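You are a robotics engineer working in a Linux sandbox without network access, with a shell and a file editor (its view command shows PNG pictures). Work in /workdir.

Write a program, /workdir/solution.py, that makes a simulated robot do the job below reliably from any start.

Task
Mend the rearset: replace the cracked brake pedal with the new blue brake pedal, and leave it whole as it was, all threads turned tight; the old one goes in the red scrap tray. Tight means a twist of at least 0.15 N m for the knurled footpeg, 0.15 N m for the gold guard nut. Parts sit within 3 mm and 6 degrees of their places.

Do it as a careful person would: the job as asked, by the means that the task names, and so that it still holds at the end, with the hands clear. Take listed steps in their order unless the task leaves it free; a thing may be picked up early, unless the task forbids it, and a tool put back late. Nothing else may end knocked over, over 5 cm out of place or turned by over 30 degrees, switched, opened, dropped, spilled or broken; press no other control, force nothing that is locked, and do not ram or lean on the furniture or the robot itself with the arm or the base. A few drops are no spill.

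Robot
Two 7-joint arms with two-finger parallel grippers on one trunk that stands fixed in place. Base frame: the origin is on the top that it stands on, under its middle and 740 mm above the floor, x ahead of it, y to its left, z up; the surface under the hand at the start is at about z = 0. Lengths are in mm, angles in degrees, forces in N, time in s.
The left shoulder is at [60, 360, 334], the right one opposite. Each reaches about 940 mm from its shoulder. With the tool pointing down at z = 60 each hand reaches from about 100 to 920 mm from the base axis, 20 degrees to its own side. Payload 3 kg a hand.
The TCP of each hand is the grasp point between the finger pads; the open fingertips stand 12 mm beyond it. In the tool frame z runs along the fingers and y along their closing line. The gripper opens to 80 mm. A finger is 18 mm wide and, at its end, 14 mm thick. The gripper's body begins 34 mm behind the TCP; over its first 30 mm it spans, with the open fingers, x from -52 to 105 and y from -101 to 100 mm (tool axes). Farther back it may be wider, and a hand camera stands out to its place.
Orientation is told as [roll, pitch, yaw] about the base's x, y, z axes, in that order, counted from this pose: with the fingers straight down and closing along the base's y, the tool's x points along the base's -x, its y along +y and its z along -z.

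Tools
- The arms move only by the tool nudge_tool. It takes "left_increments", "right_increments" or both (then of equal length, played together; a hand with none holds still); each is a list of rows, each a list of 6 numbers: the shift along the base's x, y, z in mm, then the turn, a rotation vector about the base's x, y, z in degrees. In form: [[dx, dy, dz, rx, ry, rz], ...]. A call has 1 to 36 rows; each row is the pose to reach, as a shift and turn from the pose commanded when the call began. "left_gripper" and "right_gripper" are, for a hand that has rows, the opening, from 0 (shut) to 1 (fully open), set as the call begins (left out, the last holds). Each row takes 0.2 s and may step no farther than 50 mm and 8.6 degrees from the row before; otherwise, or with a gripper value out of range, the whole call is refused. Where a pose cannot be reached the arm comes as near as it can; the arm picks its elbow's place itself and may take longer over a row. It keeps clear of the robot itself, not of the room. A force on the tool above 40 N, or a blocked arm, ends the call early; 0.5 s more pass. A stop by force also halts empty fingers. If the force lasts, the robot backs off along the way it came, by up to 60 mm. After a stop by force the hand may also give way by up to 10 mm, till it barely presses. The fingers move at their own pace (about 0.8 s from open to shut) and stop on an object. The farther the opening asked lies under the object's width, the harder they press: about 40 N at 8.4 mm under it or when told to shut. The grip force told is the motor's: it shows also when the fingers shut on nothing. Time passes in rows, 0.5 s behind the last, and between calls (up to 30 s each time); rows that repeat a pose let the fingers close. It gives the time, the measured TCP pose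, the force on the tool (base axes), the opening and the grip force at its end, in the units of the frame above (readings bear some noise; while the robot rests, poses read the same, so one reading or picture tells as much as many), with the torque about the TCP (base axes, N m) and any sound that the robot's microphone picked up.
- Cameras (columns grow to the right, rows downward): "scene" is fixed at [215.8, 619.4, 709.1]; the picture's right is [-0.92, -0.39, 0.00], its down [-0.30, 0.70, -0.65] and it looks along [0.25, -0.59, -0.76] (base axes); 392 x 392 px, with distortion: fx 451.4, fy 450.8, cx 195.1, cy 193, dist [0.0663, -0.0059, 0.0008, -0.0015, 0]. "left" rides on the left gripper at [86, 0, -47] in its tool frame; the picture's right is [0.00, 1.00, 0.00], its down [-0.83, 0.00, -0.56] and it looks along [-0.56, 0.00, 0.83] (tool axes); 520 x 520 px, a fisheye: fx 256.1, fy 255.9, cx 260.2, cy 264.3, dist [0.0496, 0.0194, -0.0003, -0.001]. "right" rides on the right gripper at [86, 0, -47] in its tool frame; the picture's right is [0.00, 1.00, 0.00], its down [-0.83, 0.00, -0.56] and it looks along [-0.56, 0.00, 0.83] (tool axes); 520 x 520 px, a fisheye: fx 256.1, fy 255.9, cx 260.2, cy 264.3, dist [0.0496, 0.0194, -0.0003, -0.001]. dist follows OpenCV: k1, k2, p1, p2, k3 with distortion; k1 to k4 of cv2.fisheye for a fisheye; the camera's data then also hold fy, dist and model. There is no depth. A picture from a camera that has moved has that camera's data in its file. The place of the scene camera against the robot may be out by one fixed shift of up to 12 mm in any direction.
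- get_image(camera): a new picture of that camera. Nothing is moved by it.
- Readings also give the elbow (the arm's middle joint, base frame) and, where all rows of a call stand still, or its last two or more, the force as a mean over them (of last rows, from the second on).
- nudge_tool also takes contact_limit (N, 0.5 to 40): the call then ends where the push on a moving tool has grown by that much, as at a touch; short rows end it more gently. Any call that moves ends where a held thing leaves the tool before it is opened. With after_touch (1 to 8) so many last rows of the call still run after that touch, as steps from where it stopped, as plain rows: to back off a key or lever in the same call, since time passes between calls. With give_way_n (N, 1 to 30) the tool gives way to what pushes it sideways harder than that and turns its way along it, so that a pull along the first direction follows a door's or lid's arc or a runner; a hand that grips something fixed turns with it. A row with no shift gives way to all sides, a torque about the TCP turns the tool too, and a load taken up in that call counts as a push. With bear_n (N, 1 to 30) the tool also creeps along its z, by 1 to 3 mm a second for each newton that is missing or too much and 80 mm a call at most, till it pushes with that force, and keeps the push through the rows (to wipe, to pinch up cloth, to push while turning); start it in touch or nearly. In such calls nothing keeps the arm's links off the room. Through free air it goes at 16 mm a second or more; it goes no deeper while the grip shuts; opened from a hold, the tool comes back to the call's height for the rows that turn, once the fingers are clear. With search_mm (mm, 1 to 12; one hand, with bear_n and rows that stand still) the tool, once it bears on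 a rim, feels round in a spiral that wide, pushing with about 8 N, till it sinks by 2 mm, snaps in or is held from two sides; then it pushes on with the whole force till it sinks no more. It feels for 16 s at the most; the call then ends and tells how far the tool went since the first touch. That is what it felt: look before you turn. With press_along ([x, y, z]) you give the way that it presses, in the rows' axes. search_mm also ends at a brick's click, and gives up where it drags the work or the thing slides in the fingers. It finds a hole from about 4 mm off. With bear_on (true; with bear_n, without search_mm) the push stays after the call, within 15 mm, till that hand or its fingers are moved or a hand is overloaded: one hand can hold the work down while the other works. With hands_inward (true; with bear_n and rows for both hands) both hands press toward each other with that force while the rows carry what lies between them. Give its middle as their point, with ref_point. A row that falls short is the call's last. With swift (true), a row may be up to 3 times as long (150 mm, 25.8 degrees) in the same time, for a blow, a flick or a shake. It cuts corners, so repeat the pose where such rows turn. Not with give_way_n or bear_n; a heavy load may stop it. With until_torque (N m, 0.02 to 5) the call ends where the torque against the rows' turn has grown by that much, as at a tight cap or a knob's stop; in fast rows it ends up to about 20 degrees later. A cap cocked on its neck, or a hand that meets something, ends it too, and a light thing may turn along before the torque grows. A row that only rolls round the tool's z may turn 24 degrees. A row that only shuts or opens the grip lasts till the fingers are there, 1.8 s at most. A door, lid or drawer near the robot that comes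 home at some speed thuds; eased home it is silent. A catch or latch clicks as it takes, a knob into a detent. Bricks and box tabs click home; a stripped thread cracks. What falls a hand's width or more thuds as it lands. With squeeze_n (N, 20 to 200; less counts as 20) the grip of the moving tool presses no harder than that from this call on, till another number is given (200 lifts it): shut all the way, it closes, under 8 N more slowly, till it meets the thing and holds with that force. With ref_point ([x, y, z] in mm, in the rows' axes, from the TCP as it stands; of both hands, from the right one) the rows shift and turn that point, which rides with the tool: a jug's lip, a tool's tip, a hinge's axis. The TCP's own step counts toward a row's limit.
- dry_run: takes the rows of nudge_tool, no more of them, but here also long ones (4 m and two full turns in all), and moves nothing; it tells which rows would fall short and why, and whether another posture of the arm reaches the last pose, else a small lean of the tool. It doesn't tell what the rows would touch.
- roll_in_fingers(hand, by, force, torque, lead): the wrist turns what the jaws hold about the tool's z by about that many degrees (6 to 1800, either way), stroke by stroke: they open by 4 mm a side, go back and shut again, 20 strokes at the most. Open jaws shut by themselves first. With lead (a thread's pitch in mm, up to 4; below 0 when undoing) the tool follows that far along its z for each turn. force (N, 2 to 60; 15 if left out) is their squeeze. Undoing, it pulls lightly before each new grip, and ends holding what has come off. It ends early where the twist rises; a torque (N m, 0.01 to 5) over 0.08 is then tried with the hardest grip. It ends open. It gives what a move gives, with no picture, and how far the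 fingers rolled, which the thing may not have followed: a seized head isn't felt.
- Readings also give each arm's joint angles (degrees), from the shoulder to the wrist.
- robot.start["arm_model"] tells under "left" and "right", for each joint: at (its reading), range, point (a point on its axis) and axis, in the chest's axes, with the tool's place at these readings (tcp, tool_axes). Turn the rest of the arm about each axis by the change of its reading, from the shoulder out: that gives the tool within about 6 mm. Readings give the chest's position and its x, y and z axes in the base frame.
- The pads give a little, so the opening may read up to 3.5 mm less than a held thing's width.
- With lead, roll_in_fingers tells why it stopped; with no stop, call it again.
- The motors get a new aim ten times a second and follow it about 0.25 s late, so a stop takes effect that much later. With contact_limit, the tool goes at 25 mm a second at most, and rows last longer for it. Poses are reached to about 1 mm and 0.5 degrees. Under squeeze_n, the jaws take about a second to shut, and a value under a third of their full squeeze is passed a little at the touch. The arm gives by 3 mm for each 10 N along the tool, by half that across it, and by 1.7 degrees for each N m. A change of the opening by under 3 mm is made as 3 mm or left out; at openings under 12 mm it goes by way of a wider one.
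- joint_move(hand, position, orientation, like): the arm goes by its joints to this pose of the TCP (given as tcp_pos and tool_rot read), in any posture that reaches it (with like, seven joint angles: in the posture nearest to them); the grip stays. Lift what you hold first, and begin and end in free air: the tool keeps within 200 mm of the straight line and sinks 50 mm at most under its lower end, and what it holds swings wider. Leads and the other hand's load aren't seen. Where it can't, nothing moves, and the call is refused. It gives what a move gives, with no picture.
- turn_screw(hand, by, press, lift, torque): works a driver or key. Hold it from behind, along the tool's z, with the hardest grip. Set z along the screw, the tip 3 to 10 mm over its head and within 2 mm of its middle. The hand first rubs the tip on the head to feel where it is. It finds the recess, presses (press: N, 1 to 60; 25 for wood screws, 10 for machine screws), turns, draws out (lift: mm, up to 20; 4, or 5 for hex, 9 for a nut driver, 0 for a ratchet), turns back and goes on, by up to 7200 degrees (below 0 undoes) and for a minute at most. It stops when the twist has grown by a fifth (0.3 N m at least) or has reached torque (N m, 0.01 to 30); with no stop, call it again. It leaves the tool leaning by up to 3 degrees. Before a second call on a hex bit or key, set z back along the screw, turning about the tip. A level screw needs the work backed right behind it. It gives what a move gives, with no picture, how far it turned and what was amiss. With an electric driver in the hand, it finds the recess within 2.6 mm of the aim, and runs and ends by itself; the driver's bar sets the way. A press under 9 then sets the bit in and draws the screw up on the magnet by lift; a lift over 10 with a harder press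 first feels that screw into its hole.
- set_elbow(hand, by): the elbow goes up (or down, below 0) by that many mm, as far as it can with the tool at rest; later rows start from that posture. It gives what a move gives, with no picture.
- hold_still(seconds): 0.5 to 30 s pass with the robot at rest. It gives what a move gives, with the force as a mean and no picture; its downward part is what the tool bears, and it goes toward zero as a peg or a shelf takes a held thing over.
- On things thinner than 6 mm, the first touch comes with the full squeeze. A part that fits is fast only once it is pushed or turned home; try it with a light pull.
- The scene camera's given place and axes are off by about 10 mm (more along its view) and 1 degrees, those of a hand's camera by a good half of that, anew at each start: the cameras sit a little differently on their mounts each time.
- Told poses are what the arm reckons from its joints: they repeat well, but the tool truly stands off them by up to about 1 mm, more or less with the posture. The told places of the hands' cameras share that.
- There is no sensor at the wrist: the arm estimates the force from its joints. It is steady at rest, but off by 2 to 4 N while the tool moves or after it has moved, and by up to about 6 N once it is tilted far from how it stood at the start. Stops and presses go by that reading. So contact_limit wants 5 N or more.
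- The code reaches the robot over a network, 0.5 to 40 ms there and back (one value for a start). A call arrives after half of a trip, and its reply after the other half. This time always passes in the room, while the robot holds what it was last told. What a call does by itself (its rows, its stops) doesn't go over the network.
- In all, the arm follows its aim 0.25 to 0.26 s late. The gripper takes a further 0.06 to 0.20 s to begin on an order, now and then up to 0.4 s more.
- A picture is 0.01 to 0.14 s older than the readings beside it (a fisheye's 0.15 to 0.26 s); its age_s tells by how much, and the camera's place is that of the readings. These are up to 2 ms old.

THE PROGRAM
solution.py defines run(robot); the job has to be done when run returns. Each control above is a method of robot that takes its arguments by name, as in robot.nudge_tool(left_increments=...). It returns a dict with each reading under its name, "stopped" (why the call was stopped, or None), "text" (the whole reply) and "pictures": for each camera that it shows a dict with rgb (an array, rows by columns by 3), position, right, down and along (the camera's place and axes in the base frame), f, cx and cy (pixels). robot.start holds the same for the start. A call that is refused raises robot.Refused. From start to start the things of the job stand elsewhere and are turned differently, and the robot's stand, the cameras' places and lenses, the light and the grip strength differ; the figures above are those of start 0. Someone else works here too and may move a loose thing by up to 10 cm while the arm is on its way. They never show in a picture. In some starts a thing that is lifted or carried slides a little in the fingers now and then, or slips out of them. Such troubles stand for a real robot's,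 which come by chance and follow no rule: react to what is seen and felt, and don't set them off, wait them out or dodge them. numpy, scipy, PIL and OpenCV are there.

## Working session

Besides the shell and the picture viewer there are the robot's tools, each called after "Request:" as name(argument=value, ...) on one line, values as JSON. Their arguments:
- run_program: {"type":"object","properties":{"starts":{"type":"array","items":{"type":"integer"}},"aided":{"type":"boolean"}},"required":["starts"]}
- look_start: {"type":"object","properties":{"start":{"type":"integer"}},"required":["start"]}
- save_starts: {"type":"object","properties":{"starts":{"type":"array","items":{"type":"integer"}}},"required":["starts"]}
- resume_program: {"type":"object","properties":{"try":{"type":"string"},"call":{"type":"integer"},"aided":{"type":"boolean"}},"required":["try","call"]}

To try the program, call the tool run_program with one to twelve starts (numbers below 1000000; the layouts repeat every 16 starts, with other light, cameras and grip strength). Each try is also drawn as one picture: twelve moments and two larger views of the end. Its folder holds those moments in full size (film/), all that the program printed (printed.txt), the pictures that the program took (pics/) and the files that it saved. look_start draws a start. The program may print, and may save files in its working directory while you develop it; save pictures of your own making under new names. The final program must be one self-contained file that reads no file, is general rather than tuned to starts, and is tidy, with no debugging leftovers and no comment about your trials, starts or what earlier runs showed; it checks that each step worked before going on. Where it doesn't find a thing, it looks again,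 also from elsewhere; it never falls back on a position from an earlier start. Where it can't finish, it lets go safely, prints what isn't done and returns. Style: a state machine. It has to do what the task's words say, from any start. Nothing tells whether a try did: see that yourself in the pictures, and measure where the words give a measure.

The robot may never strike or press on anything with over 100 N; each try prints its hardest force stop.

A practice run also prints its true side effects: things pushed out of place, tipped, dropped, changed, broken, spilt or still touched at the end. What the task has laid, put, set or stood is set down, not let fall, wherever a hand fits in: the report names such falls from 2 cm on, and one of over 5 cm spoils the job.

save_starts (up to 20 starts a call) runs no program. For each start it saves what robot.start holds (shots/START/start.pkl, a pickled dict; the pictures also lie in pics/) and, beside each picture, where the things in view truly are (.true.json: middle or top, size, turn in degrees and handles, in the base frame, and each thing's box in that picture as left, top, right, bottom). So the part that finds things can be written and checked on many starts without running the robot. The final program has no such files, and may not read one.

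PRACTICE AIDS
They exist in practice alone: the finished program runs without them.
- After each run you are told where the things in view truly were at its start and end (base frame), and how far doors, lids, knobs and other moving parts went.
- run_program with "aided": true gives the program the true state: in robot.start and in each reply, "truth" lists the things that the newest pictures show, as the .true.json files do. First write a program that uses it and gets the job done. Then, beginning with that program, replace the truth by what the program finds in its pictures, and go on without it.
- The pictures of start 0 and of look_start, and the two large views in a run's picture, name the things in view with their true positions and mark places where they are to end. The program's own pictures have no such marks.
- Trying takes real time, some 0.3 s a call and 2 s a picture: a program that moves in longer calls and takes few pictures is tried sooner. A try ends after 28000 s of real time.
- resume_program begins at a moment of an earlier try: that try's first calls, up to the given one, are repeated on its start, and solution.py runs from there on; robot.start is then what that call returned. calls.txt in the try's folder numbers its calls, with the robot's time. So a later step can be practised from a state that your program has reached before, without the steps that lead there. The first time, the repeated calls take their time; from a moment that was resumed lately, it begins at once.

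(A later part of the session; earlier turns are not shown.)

View /workdir/runs/050_start116/film.png

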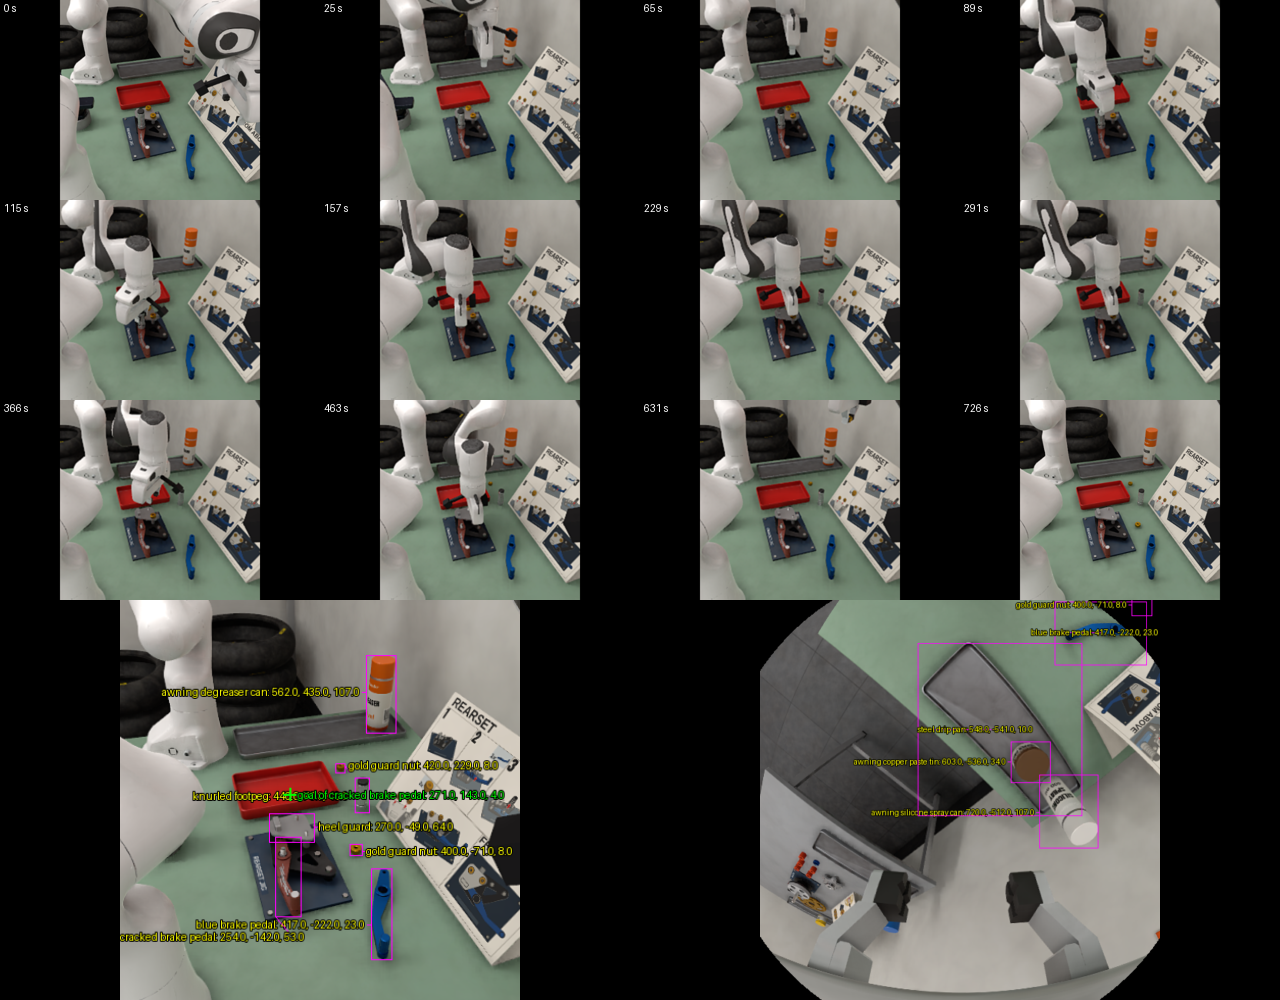

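View /workdir/runs/050_start113/film.png

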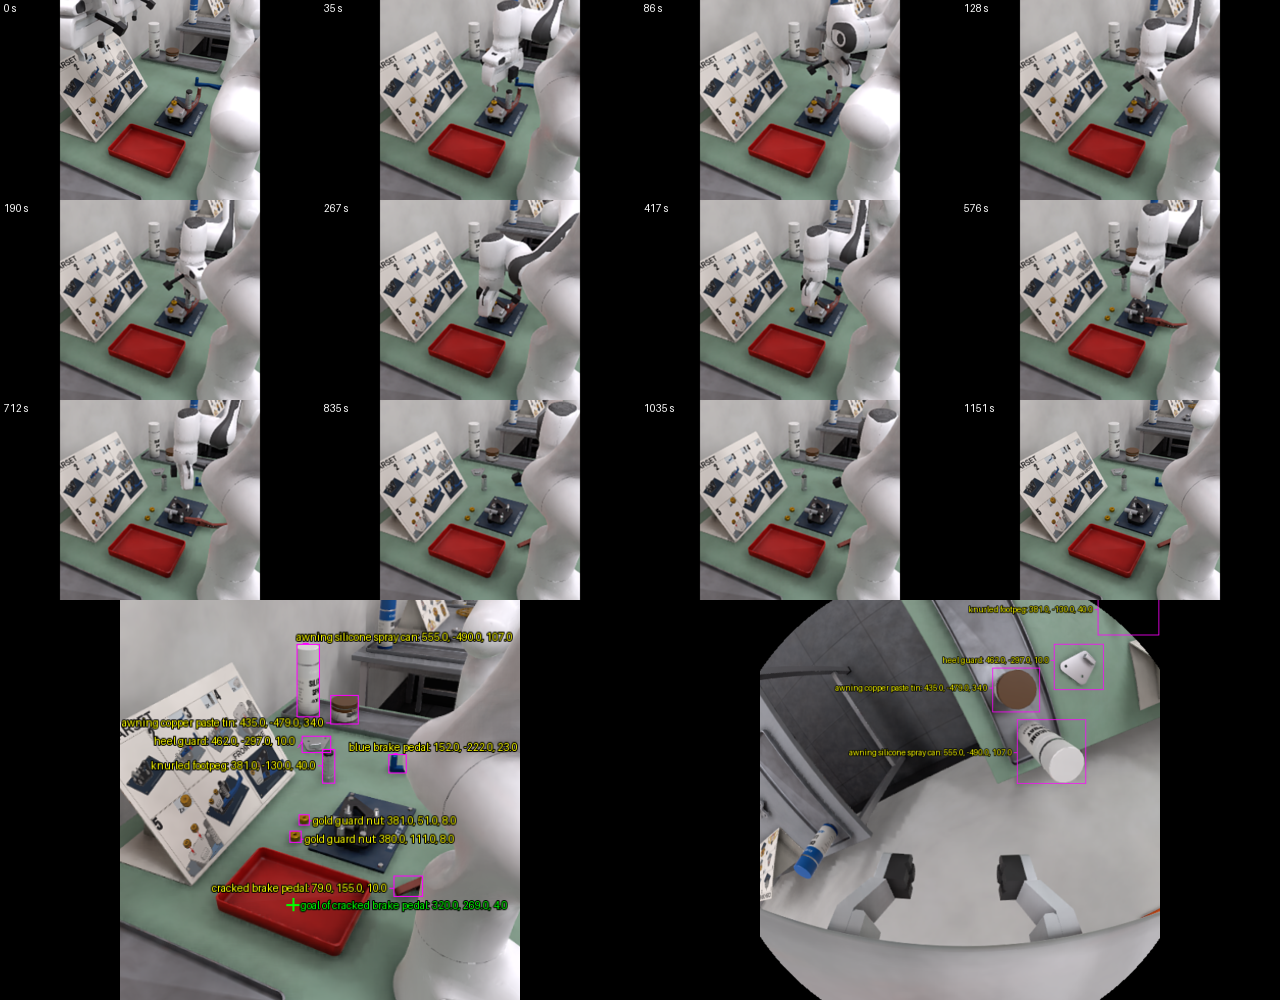

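```bash
cd /workdir && cat src/f_job.py
```

```text
# ---------------------------------------------------------------------------- the job

class State(enum.Enum):
    SURVEY = enum.auto()
    PLAN = enum.auto()
    SIGHT = enum.auto()
    GRASP = enum.auto()
    UNSCREW = enum.auto()
    LIFT = enum.auto()
    CARRY = enum.auto()
    LAY = enum.auto()
    MOUNT = enum.auto()
    TIGHTEN = enum.auto()
    RELEASE = enum.auto()
    VERIFY = enum.auto()
    INSPECT = enum.auto()
    SEARCH = enum.auto()
    SHOVE = enum.auto()
    RECOVER = enum.auto()
    GIVE_UP = enum.auto()
    DONE = enum.auto()


class Job:
    """The state machine. Each state is a method of the same name that returns the next state.

    An errand is a part and the place that it has to get to. PLAN starts each one; SEARCH and
    RECOVER lead back to PLAN after a mishap.
    """
    ATTEMPTS = 60
    LIMITS = 320, 640, math.inf  # the costs up to which a hold is roomy, tight, or a last resort

    def __init__(self, robot):
        self.mishaps = Trouble, robot.Refused
        self.arms = [Arm(robot, "right"), Arm(robot, "left")]
        self.footpeg = Footpeg("footpeg", Pose.at(z=47))
        self.nuts = [Nut(f"guard nut {i + 1}", Pose.at(x, y, 59)) for i, (x, y) in enumerate(STUDS)]
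        self.old, self.new = Pedal("cracked pedal", "rust"), Pedal("blue pedal", "blue")
        kept = [self.footpeg, *self.nuts, Guard("heel guard", Pose.at(-64, 3, 54))]
        self.parts = kept + [self.old, self.new]
        self.errands = ([(part, "table") for part in kept] + [(self.old, "tray"), (self.new, "jig")]
                        + [(part, "jig") for part in reversed(kept)])
        self.jig = self.tray = self.bench = None
        self.arm = self.part = self.grip = self.goal = self.bound_for = None
        self.target, self.aside = Pose.at(), False
        self.attempts, self.failures, self.shifted = 0, [], set()

    def run(self):
        state = State.SURVEY
        while state is not State.DONE:
            if state in (State.PLAN, State.RECOVER):
                self.attempts += 1
                state = state if self.attempts <= self.ATTEMPTS else State.GIVE_UP
            try:
                state = getattr(self, state.name.lower())()
            except self.mishaps as trouble:
                print(f"{state.name.lower()}: {trouble}")
                state = State.RECOVER

    # ------------------------------------------------------------------------ getting about

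    def lying_parts(self, without=None):
        return [part for part in self.parts if part is not without and part.place not in ("hand", "lost")]

    def loose_parts(self, without):
        return [part for part in self.lying_parts(without) if part.place in ("table", "astray")]

    def bodies(self, without=None):
        return ([(ROBOT_BODY, Pose.at()), (JIG_BODY + WALL, self.jig), (TRAY_BODY, self.tray)]
                + [(part.body, part.pose) for part in self.lying_parts(without)])

    def take_arm(self, arm):
        for other in self.arms:
            if other is not arm:
                other.rest()
        self.arm = arm
        arm.get_ready()

    def hand_points(self, pose):
        """The underside of the working hand at pose and of its load, with room for a lost part to stand below."""
        points = [self.arm.palm_points(pose), finger_points(self.arm.opening)]
        points += [self.grip.hand.inverse()(part.corners) for part in self.parts if part.place == "hand"]
        return pose.shifted(z=-sum(part.height for part in self.parts if part.place == "lost"))(np.vstack(points))

    def travel(self, pose):
        """Up to the least height that clears all on the way, across, and down to pose.

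        The hand turns as it goes, or at the start, at the end or in mid-table, or it goes round
        by the robot's side of what stands in the way, whichever lets it stay lowest.
        """
        self.bench.set(self.bodies())
        arm, self.target = self.arm, pose
        start, end = arm.here, arm.aim(pose)
        stations = [[arm.aim(arm.within_reach(Pose.at(*point[:3], yaw=yaw))) for yaw in (start[5], end[5])]
                    for point in (start, end, (260, 0, 0), (340, 0, 0))]
        stations += [[arm.aim(arm.within_reach(Pose.at(*start + share * (end - start)).shifted(-back)))]
                     for share in (0.1, 0.3, 0.5, 0.7, 0.9) for back in (50, 100)]
        options = []
        for way in ([end], *([*detour, end] for detour in stations)):
            aims = [start, *arm.through(way, 15)]
            hands = [(aim[2], self.hand_points(Pose.at(*aim))) for aim in aims]
            strained = sum(arm.strain(Pose.at(*aim)) == math.inf for aim in aims)
            tight, roomy = (np.array([z + self.bench.rise_needed(points, level) for z, points in hands]) for level in (0, 1))
            hemmed_in = roomy > arm.HIGH
            roomy = np.where(hemmed_in, tight, roomy)
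            height = max(min(roomy.max(), tight.max() + 60) + 10 + 10 * min(4, len(self.failures)), start[2], end[2])
            if (tight < [arm.ceiling(aim) for aim in aims]).all():
                options.append((max(height, roomy.max()) + 10 * (len(way) + strained) + 40 * hemmed_in.sum(),
                                [np.r_[aim[:2], height, aim[3:]] for aim in [start, *way]] + [end]))
        if not options:
            raise OutOfReach("there is no clear way")
        for aim in min(options, key=first)[1]:
            if np.linalg.norm(arm.capped(aim) - arm.here) > 2:
                arm.go(aim)

    def withdraw(self):
        """Lets go, and lifts the open fingers clear."""
        arm = self.arm
        if arm.opening < self.grip.width + 8:
            arm.jaws(self.grip.width + JAW_ROOM)
        arm.go(arm.at_height(arm.here[2] + 45), step=15)
        arm.untangle()

    def holding(self):
        return abs(self.arm.opening - self.grip.width) < 3.5

    def check_hold(self):
        if not self.holding():
            raise Trouble(f"the {self.part.name} has left the fingers")

    def stroke_start(self, rise, way):
        """The hand's pose for the next stroke, when the part stands this far up its thread."""
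        part = self.part
        height = part.grips[0].hand.p[2] + np.clip(rise, part.hover, part.thread)
        return self.arm.stroke_start(self.seat(part, self.arm)([0, 0, height]), way)

    def turn(self, way, rise, most, **options):
        """Works the thread stroke by stroke, for so many turns at most. Returns what stopped it, and the turns made."""
        arm, part, turns = self.arm, self.part, 0
        for stroke in range(math.ceil(most * 360 / arm.STROKE)):
            if stroke or not self.holding():
                arm.wind_back(self.stroke_start(rise - way * turns * part.pitch, way))
            stop, turned = arm.roll(way * min(arm.STROKE, most * 360), part.pitch, **options)
            turns += turned
            if "nothing" in stop:
                part.place = "lost"
            if stop:
                return stop, turns
        return "", turns

    # ------------------------------------------------------------------------ planning

    def leave_unfinished(self):
        """Notes that the part is on the jig, but due to be taken off again."""
        self.part.place, self.part.pose = "jig", self.seat(self.part, self.arm)
        self.put_straight(self.part)

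    def put_straight(self, part):
        """Makes it the next errand to stand part on free table."""
        part.place = "astray" if part.place == "table" else part.place
        if self.errands[:1] != [(part, "table")]:
            self.errands.insert(0, (part, "table"))
        return State.PLAN

    @staticmethod
    def seat(part, arm):
        return arm.jig * part.seat

    def failures_near(self, pose):
        return [(arm, hand) for arm, hand in self.failures if np.linalg.norm(hand.p[:2] - pose.p[:2]) < 50]

    def ease(self, part, place, arm, grip, hand):
        """The cost of holding part at place with the hand at this pose; infinite where that can't be."""
        cost = sum(300 * ramp(np.linalg.norm(pose.R - hand.R), 1, 0) for other, pose in self.failures_near(hand) if other is arm)
        if part.pitch and place == "jig":
            hand = arm.twisted(hand.p, 0)
            cost += 4 * max(0, 420 - arm.polar(hand.p)[0])
        cost += arm.strain(hand)
        if cost == math.inf or self.bench.rise_needed(palm := hand(arm.palm_points(hand))) > 0:
            return math.inf
        if place in ("jig", "tray"):
            return cost
        return cost + self.bench.squeeze(palm) + self.bench.squeeze(hand(grip.fingers))

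    def spots(self, part, stance, near):
        """Costs and poses on bare table for part: near, but out of the way of what is to come."""
        x, y = np.meshgrid(self.bench.XS[::4], self.bench.YS[::4])
        places = np.c_[x.ravel(), y.ravel()]
        reachable = np.all([np.linalg.norm(places - arm.shoulder, axis=1) > arm.KEEP_OFF + 30 for arm in self.arms], axis=0)
        places = places[reachable & (self.bench.room_at(places) > 30) & (places[:, 0] > 150)]
        hurdles = self.bench.grown(self.bench.clutter, 80)[self.bench.cells(np.linspace(near[:2], places, 12))]
        cost = np.linalg.norm(places - near[:2], axis=1) + 2 * np.maximum(0, hurdles.max(0) - 80)
        if stance.tilt > 30:
            cost += 10 * np.maximum(0, 120 - self.bench.room_at(places))
        busy = [(np.zeros(2), 230), (self.jig([-20, 30, 0]), 1.4 * part.gap), *((arm.shoulder, 300) for arm in self.arms)]
        busy += [(self.tray([0, y, 0]), part.gap) for y in (-40, 40)]
        busy += [(point, max(part.gap, other.gap)) for other in self.loose_parts(part) for point in other.handles()]
        for point, gap in busy:
            short = np.maximum(0, gap - np.linalg.norm(places - point[:2], axis=1))
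            cost += short * (3 + short / 15)
        stances = headings(stance.shifted(*-stance(part.grips[0].hand.p)[:2]), 15)
        room = np.array([self.bench.room_at(places[:, None] + turned(part.corners[::2])[:, :2]).min(1) for turned in stances])
        cost = cost + np.where(room > 22, 0, 1500 - 40 * room)
        return [(cost[i, j], stances[i].shifted(*places[j])) for i, j in np.argwhere(room > 9)]

    def goals(self, part, place, arm, grip, hand):
        if place == "table":
            return self.spots(part, grip.stance, hand.p)
        if place == "tray":
            stances = [stance.shifted(*-stance(part.middle)[:2]) for stance in (grip.stance, part.resting(grip.hand.inverse()))]
            return [(abs(x) + 4 * stance(part.middle)[2], self.tray * Pose.at(x, 0, TRAY_FLOOR, yaw=yaw - stance.yaw) * stance)
                    for x in (0, -15, 15) for yaw in (90, -90) for stance in stances]
        seat = self.seat(part, arm)
        return [(0, Pose.at(*seat.p, yaw=arm.stroke_start(seat.p, 1).yaw - grip.hand.yaw) if part.pitch else seat)]

    def goal_for(self, part, place, arm, grip, hand, onward=None, limit=math.inf):
        """The cost and the pose at place to which this hold best brings part.

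        For a stopover, onward is the place that has to be open from there, by a hold well within the limit.
        """
        best = math.inf, None
        for cost, goal in sorted(self.goals(part, place, arm, grip, hand), key=first):
            if cost >= best[0]:
                break
            end = goal * grip.hand
            ease = self.ease(part, place, arm, grip, end)
            cost += ease + 0.15 * abs(arm.twist(end) - arm.twist(hand))
            if cost < best[0] and (not onward or (ease < limit and self.hold_for(part, goal, "table", onward, limit / 2))):
                best = cost, goal
        return best

    def hold_for(self, part, pose, origin, place, limit, stopover=False):
        """The arm and grip that best bring part from pose to place, or to a stopover on its way; None if none can."""
        grips, spare_grips = part.grips_at(pose)
        if stopover or (place == "tray" and origin != "jig"):
            grips = grips + spare_grips
        holds = []
        for arm, grip in itertools.product(self.arms, [grip for grip in grips if grip.cost < limit]):
            hand = pose * grip.hand
            change = 0.1 * abs(wrap(hand.yaw - arm.here[5])) if arm is self.arm else 60
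            holds.append((self.ease(part, origin, arm, grip, hand) + grip.cost + change, arm, grip, hand))
        place, onward = ("table", place) if stopover else (place, None)
        least, best = math.inf, None
        for cost, arm, grip, hand in sorted(holds, key=first)[:48]:
            if cost >= min(limit, least) or (best and place == "table"):
                break
            if stopover or origin != place:
                cost += self.goal_for(part, place, arm, grip, hand, onward, limit)[0]
            if cost < least:
                least, best = cost, (arm, grip)
        return best

    def pushes(self, part):
        """Cost, arm, and first and last pose of each straight push that brings part nearer to open table."""
        corners = part.pose(part.corners)
        middle, tip = part.pose(part.middle), Grip(Pose.at(), -JAW_ROOM)
        for heading, length in itertools.product(headings(step=20), (30, 60, 90)):
            way = heading([1, 0, 0])
            ahead, across, _ = heading.inverse()(corners - middle).T
            start = np.r_[(middle + way * (ahead[np.abs(across) < 15].min() - 20))[:2], part.lowest(part.pose) + 20]
            gain = self.bench.crowding(middle) - self.bench.crowding(middle + length * way)
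            swept = np.vstack([corners + step * way for step in range(15, length + 1, 15)])
            if gain <= 0 or (self.bench.heights[self.bench.cells(swept)] > swept[:, 2] + 4).any():
                continue
            for arm, lean in itertools.product(self.arms, LEANS[::2]):
                for hand in headings(Pose.at(pitch=lean), 20):
                    ends = hand.shifted(*start), hand.shifted(*start + (length + 8) * way)
                    cost = max(self.ease(part, "table", arm, tip, pose) for pose in ends)
                    if cost < math.inf:
                        yield cost + 2 * abs(lean) - 30 * gain, arm, *ends

    # ------------------------------------------------------------------------ finding

    def look_from(self, pose):
        """A picture from pose, or from as near to it as the hand safely gets."""
        pose = self.arm.within_reach(pose)
        self.bench.set(self.bodies())
        with contextlib.suppress(OutOfReach):
            self.travel(pose.shifted(z=max(0, self.bench.rise_needed(self.hand_points(pose)) + 10)))
        return self.arm.look()

    def look_down_on(self, point):
        return self.look_from(Pose.at(*point[:2], 270, yaw=self.arm.here[5]) * Pose.at(40))

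    def overviews(self, arms):
        """Pictures of the whole table from high up, taken as they are asked for; each attempt has its own viewpoints."""
        off = 20 * (self.attempts % 3)
        for arm, (x, y, z, yaw) in itertools.product(arms, ((300, 0, 330, 0), (345, -245, 310, -45), (330, 50, 310, -180))):
< truncated lines 289-340 >
...ench.cells(points)] < 30)

        tried = [part.pose]
        yield part.pose
        arms = sorted(self.arms, key=lambda arm: arm is not self.arm)
        for view in itertools.chain([self.look_down_on(part.pose.p)], self.overviews(arms)):
            self.single_out(part, view)
            score, pose = max((match([view], shape, stances, (290, 0), 420, 2.5, untried)
                               for shape, stances in part.rests), key=first)
            if score > 0.3:
                tried.append(pose)
                yield pose

    def examine(self, part, clue):
        """Looks at a clue from two sides. Returns the pose of part, or None."""
        point = clue(part.middle)
        above = Pose.at(*point)
        self.take_arm(min(self.arms, key=lambda arm: np.linalg.norm(arm.within_reach(above).p - point)
                          + 40 * (arm is not self.arm)))
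        self.bench.set(self.bodies())
        point[2] = self.bench.padded[-1][self.bench.cells(point)] + part.height + 65
        views = [self.single_out(part, self.look_from(self.arm.twisted(point, twist) * Pose.at(30)))
                 for twist in sorted((-55, 55), key=lambda twist: abs(twist - self.arm.twist(self.arm.pose)))]
        return recognise(views, part, clue.p, self.bench)

    def place_of(self, part, pose):
        """The old pedal is laid anew even where it has fallen into the tray, unless that keeps failing."""
        off = self.seat(part, self.arm).inverse() * pose
        if (np.linalg.norm(off.p[:2]) < 3 and abs(off.p[2]) < part.thread + 4 and off.tilt < 8
                and (part.pitch or abs(off.yaw) < 6)):
            return "jig"
        if part is self.old and self.in_tray(part, pose) and len(self.failures) > 4:
            return "tray"
        return "table" if pose.tilt < 4 and abs(pose.p[2]) < 2 else "astray"

    # ------------------------------------------------------------------------ states

    def survey(self):
        """Calibrates each hand's camera on the jig, finds the things and maps the table."""
        for arm in self.arms:
            arm.go(arm.at_height(arm.HIGH))
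        views = []
        for arm in self.arms:
            arm.mount = Pose.at()
            own = list(self.overviews([arm]))
            _, rough = max((match([view], [PLATE] + FITTED_NUTS, headings(step=5), (260, 0), 260, cell=4)
                            for view in own), key=first)
            arm.mount, self.jig, _ = calibrate(own, arm.mount, rough)
            for part in self.parts:
                part.pose = self.jig * part.seat
            self.tray = self.find_anywhere("tray", TRAY, own + views)
            self.new.pose, self.new.place = self.find_anywhere("blue pedal", self.new.shape, own + views), "table"
            self.bench = Bench(own + views, self.bodies())
            for twist, ahead in ((-135, 20), (-45, 45), (45, 0), (135, 30))[::arm.side]:
                own.append(self.look_from(arm.twisted(self.jig([-15, 22, 160]), twist) * Pose.at(ahead)))
            arm.mount, arm.jig, agreement = calibrate(own, arm.mount, self.jig)
            if agreement < 0.5:
                raise Trouble(f"the {arm.name} camera's pictures don't fit the jig")
            views += own
        self.jig = self.arm.jig
        self.bench = Bench(views, self.bodies())
        return State.PLAN

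    def plan(self):
        """Picks the next errand, and the arm and grip for it: a roomy hold if there is one, by a stopover if need be."""
        while self.errands and self.errands[0][0].place == self.errands[0][1]:
            self.errands.pop(0)
        if not self.errands:
            return State.INSPECT
        part, place = self.errands[0]
        self.part = part
        if part.place == "lost":
            return State.SEARCH
        self.bench.set(self.bodies(without=part))
        crowding = [other for other in self.loose_parts(part) if other.crowds(part) and other not in self.shifted]
        for limit, self.aside in itertools.product(self.LIMITS, (False, True)):
            if crowding and limit == math.inf:
                self.shifted |= {part, crowding[0]}
                return self.put_straight(crowding[0])
            hold = self.hold_for(part, part.pose, part.place, place, limit, self.aside)
            if hold:
                arm, self.grip = hold
                self.take_arm(arm)
                return State.SIGHT
        if part.place == "jig":
            raise Trouble(f"no hand can bring the {part.name} to the {place}")
        return State.SHOVE

    def sight(self):
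        """Looks at the loose things of the errand just before they are needed, as they may have been moved."""
        part, place = self.errands[0]
        if place == "tray":
            self.find_tray()
        if part.place != "table":
            return State.GRASP
        pose = self.locate(part, part.pose * self.grip.hand)
        if not pose:
            return State.SEARCH
        change, part.pose = part.pose.inverse() * pose, pose
        return State.PLAN if np.linalg.norm(change.p) > 8 or abs(change.yaw) > 8 else State.GRASP

    def grasp(self):
        """Shuts the jaws on the part. A shallow hold will do for one that is only to be put straight or set aside."""
        arm, part, grip = self.arm, self.part, self.grip
        threaded = part.pitch and part.place == "jig"
        if part.place == "jig":
            part.pose = self.seat(part, arm)
        hand = self.stroke_start(0, -1) if threaded else part.pose * grip.hand
        arm.jaws(grip.width + (TURNING_ROOM if threaded else JAW_ROOM))
        self.travel(hand.shifted(z=40))
        touched = arm.lower(hand, 8, 3 if grip.wide else 0, limit=9)
        short, met = arm.here[2] - hand.p[2], part.pose.inverse() * arm.pose
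        if touched and short > (8 if self.aside or part.place == "astray" else 4):
            raise Trouble(f"the fingers met something above the {part.name}")
        arm.jaws(0, gently=grip.wide)
        if not self.holding():
            part.place = "lost"
            raise Trouble(f"the jaws shut to {arm.opening} mm on the {part.name}")
        held = part.settled(grip.hand, met) if part.pose.tilt < 30 else part.pose.inverse() * hand.shifted(z=short)
        self.grip = Grip(held, grip.width, grip.stance)
        return State.UNSCREW if threaded else State.LIFT

    def unscrew(self):
        arm, part = self.arm, self.part
        lead = part.pitch * arm.STROKE / 360
        for rise in np.arange(lead, part.thread + 4 * part.pitch, lead):
            self.check_hold()
            height = arm.here[2] - part.seat.p[2]
            if arm.undo():
                self.grip = Grip(Pose.at(z=height - part.thread + lead / 2), self.grip.width)
                return State.LIFT
            arm.jaws(self.grip.width + TURNING_ROOM)
            arm.wind_back(self.stroke_start(rise, -1))
            arm.jaws(0)
        raise Trouble(f"the {part.name} doesn't come off")

    def lift(self):
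        arm, part, start = self.arm, self.part, self.arm.here
        clear = arm.at_height(max(start[2] + 12, self.grip.hand.p[2] + 75 if part.place == "jig" else 0))
        origin, part.place = part.place, "hand"
        stuck = all(arm.feel(clear, 4, limit=15) for _ in range(2))
        self.check_hold()
        if stuck:
            arm.feel(start, 2, limit=35)
            part.place = origin
            raise Trouble(f"the {part.name} is stuck")
        return State.CARRY

    def carry(self):
        """Brings the part over its place, or over a spot on the table where it is to be set aside."""
        arm, part, place = self.arm, self.part, self.errands[0][1]
        self.bench.set(self.bodies())
        choices = [(place,), *(("table", place, limit) for limit in self.LIMITS), ("table",)]
        for self.bound_for, *onward in choices[self.aside:]:
            _, self.goal = self.goal_for(part, self.bound_for, arm, self.grip, arm.pose, *onward)
            if self.goal:
                break
        else:
            raise Trouble(f"there is no place for the {part.name}")
        above = part.entry + 22 - self.goal.p[2] if self.bound_for == "jig" else 32
        self.travel((self.goal * self.grip.hand).shifted(z=above))
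        self.check_hold()
        return State.MOUNT if self.bound_for == "jig" else State.LAY

    def lay(self):
        """Sets the part down by touch; one that hangs askew in the fingers is pressed flat."""
        arm, part, hand = self.arm, self.part, self.goal * self.grip.hand
        touched = arm.lower(hand, 6, 10) or arm.feel(arm.at_height(0), 1.1)
        if arm.here[2] > hand.p[2] + 3:
            arm.feel(arm.aim(hand), 1.0, limit=10)
        self.check_hold()
        if not touched or (arm.here[2] > hand.p[2] + 12 and not self.aside):
            raise Trouble(f"the {part.name} doesn't come down on the {self.bound_for}")
        return State.RELEASE

    def mount(self):
        """Lowers the part over its studs until it bears on its seat or on its thread.

        A threaded part that stops short has missed its stud or slid down in the fingers; feeling sideways tells which.
        """
        arm, part = self.arm, self.part
        depth = part.entry - self.goal.p[2] - part.thread
        for x, y, yaw in part.probes:
            hand = self.goal * Pose.at(x, y, part.thread, yaw=yaw) * self.grip.hand
            touched = arm.lower(hand, depth + 4, 4)
            if 1.5 < arm.here[2] - hand.p[2] < part.snug:
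                arm.feel(arm.at_height(hand.p[2] - 4), 1.0, limit=12)
            self.check_hold()
            if touched and (arm.here[2] < hand.p[2] + 2.5 or (part.pitch and arm.feel_for_hole())):
                return State.TIGHTEN if part.pitch else State.RELEASE
            if arm.feel(arm.at_height(hand.p[2] + depth + 22), 2, limit=20) and self.holding():
                self.leave_unfinished()
                raise Trouble(f"the {part.name} is caught on its stud")
        raise Trouble(f"the {part.name} doesn't go over its stud")

    def tighten(self):
        """Turns the part home; where the fingers only slip round it there, they back it off and take a new run."""
        part = self.part
        self.leave_unfinished()
        stop, turns = self.turn(1, part.thread, part.thread / part.pitch + 1, torque=part.torque)
        for torque in (part.torque, part.torque - 0.02, part.torque - 0.04):
            stop = stop or self.turn(-1, 0, 0.35)[0] or self.turn(1, 0, 1, torque=torque)[0]
        if "torque asked" not in stop or turns < part.thread / part.pitch - 1.5:
            raise Trouble(f"the {part.name} is not tight after {turns:.1f} turns. {stop}")
        self.errands.pop(0)
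        return State.RELEASE

    def release(self):
        part = self.part
        part.place = self.bound_for
        part.pose = self.seat(part, self.arm) if part.place == "jig" else self.goal
        self.withdraw()
        return State.VERIFY if part is self.new or part.place != "jig" else State.PLAN

    def verify(self):
        """Checks that the part has come to lie where it should."""
        part = self.part
        if part.place == "jig":
            return State.SEARCH if self.out_of_place([part]) else State.PLAN
        if part.place == "tray":
            self.find_tray()
            return State.PLAN if self.in_tray(part, part.pose) else State.SEARCH
        pose = part.pose.tilt < 1 and self.locate(part, Pose.at(*part.pose.p, yaw=self.arm.here[5]))
        if not pose:
            return State.SEARCH
        part.pose = pose
        return State.PLAN

    def inspect(self):
        """A last look at the rearset; then the hands go clear."""
        for part in self.out_of_place([self.new, self.footpeg, *self.nuts]):
            print(f"The {part.name} is not to be seen in its place.")
        self.arm.rest()
        return State.DONE

    def search(self):
        """Finds a part that isn't where it was. One that doesn't stand properly is first put on the table.

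        A find at which the hand has failed again and again may be a look-alike, so the search then goes on.
        """
        part, pose = self.part, None
        part.place = "lost"
        for clue in self.clues(part):
            pose = self.examine(part, clue) or pose
            if pose and len(self.failures_near(pose)) % 3 < 2:
                break
        if not pose:
            raise Trouble(f"the {part.name} is not to be seen")
        part.place = self.place_of(part, pose)
        part.pose = Pose.at(*pose.p[:2], yaw=pose.yaw) if part.place == "table" else pose
        amiss = (part.place == "astray" and part is not self.old) or (part.place == "jig" and part.pitch)
        return self.put_straight(part) if amiss else State.PLAN

    def shove(self):
        """Pushes a part that no grip can get at with the side of the shut fingers."""
        push = min(self.pushes(self.part), key=first, default=None)
        if not push:
            raise Trouble(f"no hand can get at the {self.part.name}")
        _, arm, start, end = push
        self.take_arm(arm)
        arm.jaws(0)
        self.travel(start.shifted(z=40))
        if arm.lower(start, 8, 6):
            arm.go(arm.at_height(arm.here[2] + 3))
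        arm.feel(np.r_[end.p[:2], arm.here[2:]], 4, limit=10)
        arm.go(arm.at_height(arm.here[2] + 45), step=15)
        return State.SEARCH

    def recover(self):
        """Sets aside what is still held, so as to take it anew; else gets the hand clear."""
        arm, part = self.arm, self.part
        if not self.grip:
            return State.SURVEY
        if part.place == "hand":
            arm.jaws(0, gently=self.grip.wide)
        if part.place == "hand" and not self.holding():
            below = arm.pose * self.grip.hand.inverse()
            part.place, part.pose = "lost", Pose.at(*below.p[:2], yaw=below.yaw)
        else:
            self.failures.append((arm, self.target))
        if part.place == "hand":
            self.aside = True
            arm.untangle()
            return State.CARRY
        with contextlib.suppress(*self.mishaps):
            self.withdraw()
        return State.SEARCH if part.place == "astray" else State.PLAN

    def give_up(self):
        """Sets down what is held, gets the hands clear and tells what is left to do."""
        if self.part and self.part.place == "hand" and self.holding():
            self.aside = True
            with contextlib.suppress(*self.mishaps):
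                self.carry()
            with contextlib.suppress(*self.mishaps):
                self.arm.feel(self.arm.at_height(0), 1.5)
                self.withdraw()
        for arm in self.arms:
            with contextlib.suppress(*self.mishaps):
                arm.jaws(45)
                arm.rest()
        print("Not done:", ", ".join(f"{part.name} to the {place}" for part, place in self.errands) or "the last look")
        return State.DONE


def run(robot):
    Job(robot).run()
```

```bash
cd /workdir && cat src/e_bench.py; ls dev; ls runs/050_start116 runs/050_start113; cat runs/050_start116/printed.txt | uniq -c
```

```text
# ---------------------------------------------------------------------------- planning

class Bench:
    """A map of the heights on the table. Bodies are pairs of prisms and their pose."""
    CELL = 5.0
    XS, YS = np.arange(-100, 900, CELL), np.arange(-850, 850, CELL)
    MARGINS = (5, 15, 25)

    def __init__(self, views, bodies):
        """What is neither green nor a known body is taken to rise steeply from its near edge.

        Wide things may overhang the green at their sides, and shiny rims mirror it, so both get a margin.
        """
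        bare = self.paint(bodies, 15) > 0
        for view in views:
            bare |= view.from_above("table", self.XS, self.YS, 0) > 0.6
        unknown = cv2.morphologyEx(np.uint8(~bare), cv2.MORPH_OPEN, np.ones((3, 3), np.uint8))
        inward = cv2.distanceTransform(unknown, cv2.DIST_L2, 5) * self.CELL
        onward = np.zeros(unknown.shape)
        for column in range(unknown.shape[1]):
            onward[:, column] = (onward[:, column - 1] + self.CELL) * unknown[:, column]
        large = self.grown(np.uint8(inward > 25), 25)
        wide = cv2.morphologyEx(unknown, cv2.MORPH_OPEN, self.sideways(100))
        depth = np.maximum.reduce([inward, onward * large, cv2.dilate(onward * wide, self.sideways(40))])
        self.clutter = np.clip(2 * depth, 22 * cv2.dilate(large, self.sideways(45)), 280)
        self.heights = self.padded = self.room = None

    def cells(self, points):
        index = np.rint((np.asarray(points)[..., :2] - [self.XS[0], self.YS[0]]) / self.CELL).astype(int)
        return np.clip(index[..., 1], 0, len(self.YS) - 1), np.clip(index[..., 0], 0, len(self.XS) - 1)

    def sideways(self, reach):
        return np.ones((2 * round(reach / self.CELL) + 1, 1), np.uint8)

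    def grown(self, heights, margin):
        size = 2 * round(margin / self.CELL) + 1
        return cv2.dilate(heights, cv2.getStructuringElement(cv2.MORPH_ELLIPSE, (size, size)))

    def paint(self, bodies, margin=0):
        heights = np.zeros((len(self.YS), len(self.XS)))
        solids = [pose(prism.corners()) for prisms, pose in bodies for prism in prisms]
        for corners in sorted(solids, key=lambda solid: solid[:, 2].max()):
            rows, columns = self.cells(corners)
            cv2.fillConvexPoly(heights, cv2.convexHull(np.int32(np.c_[columns, rows])), corners[:, 2].max() + 2)
        return self.grown(heights, margin)

    def set(self, bodies):
        self.heights = np.maximum(self.clutter, self.paint(bodies))
        self.padded = [self.grown(self.heights, margin) for margin in self.MARGINS]
        self.room = cv2.distanceTransform(np.uint8(self.heights == 0), cv2.DIST_L2, 5) * self.CELL

    def room_at(self, points):
        """How far it is from each point to the edge of the bare table."""
        return self.room[self.cells(points)]

    def rise_needed(self, points, level=0):
        """By how much the points have to go up to be clear of everything."""
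        return (self.padded[level][self.cells(points)] - points[:, 2]).max()

    def crowding(self, point):
        """The mean height of what stands within a hand's span of point."""
        return np.minimum(self.heights[self.cells(block_points(-100, 100, -100, 100, 0) + point)], 100).mean()

    def squeeze(self, points):
        """How tight a place the points are in: 0 with room all round, much more where they may touch."""
        rises = [self.rise_needed(points, level) for level in range(len(self.MARGINS))]
        return 300 + 20 * rises[0] if rises[0] > 0 else 60 * sum(rise > 0 for rise in rises)


all
all16
at.py
ba.py
base.py
build.sh
drops.py
e2e.py
ed.py
h_drop.py
h_resume.py
h_unt.py
heights.sh
lg.sh
lib.py
maps.py
mc.py
mkresume.py
mont.py
motion.py
off_all.sh
offline.py
peek.py
pm.py
rec.py
see.py
show.py
slides.py
smoke.py
spy.py
story.py
vis.py
x_flip.py
runs/050_start113:
calls.txt
film
film.png
pics
printed.txt
solution.py

runs/050_start116:
calls.txt
film
film.png
pics
printed.txt
solution.py
      1 carry: the left arm can't reach its aim
     57 recover: it found no way there; nothing moved
      1 Not done: guard nut 2 to the table, heel guard to the table, cracked pedal to the tray, blue pedal to the jig, heel guard to the jig, guard nut 2 to the jig, guard nut 1 to the jig, footpeg to the jig
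```

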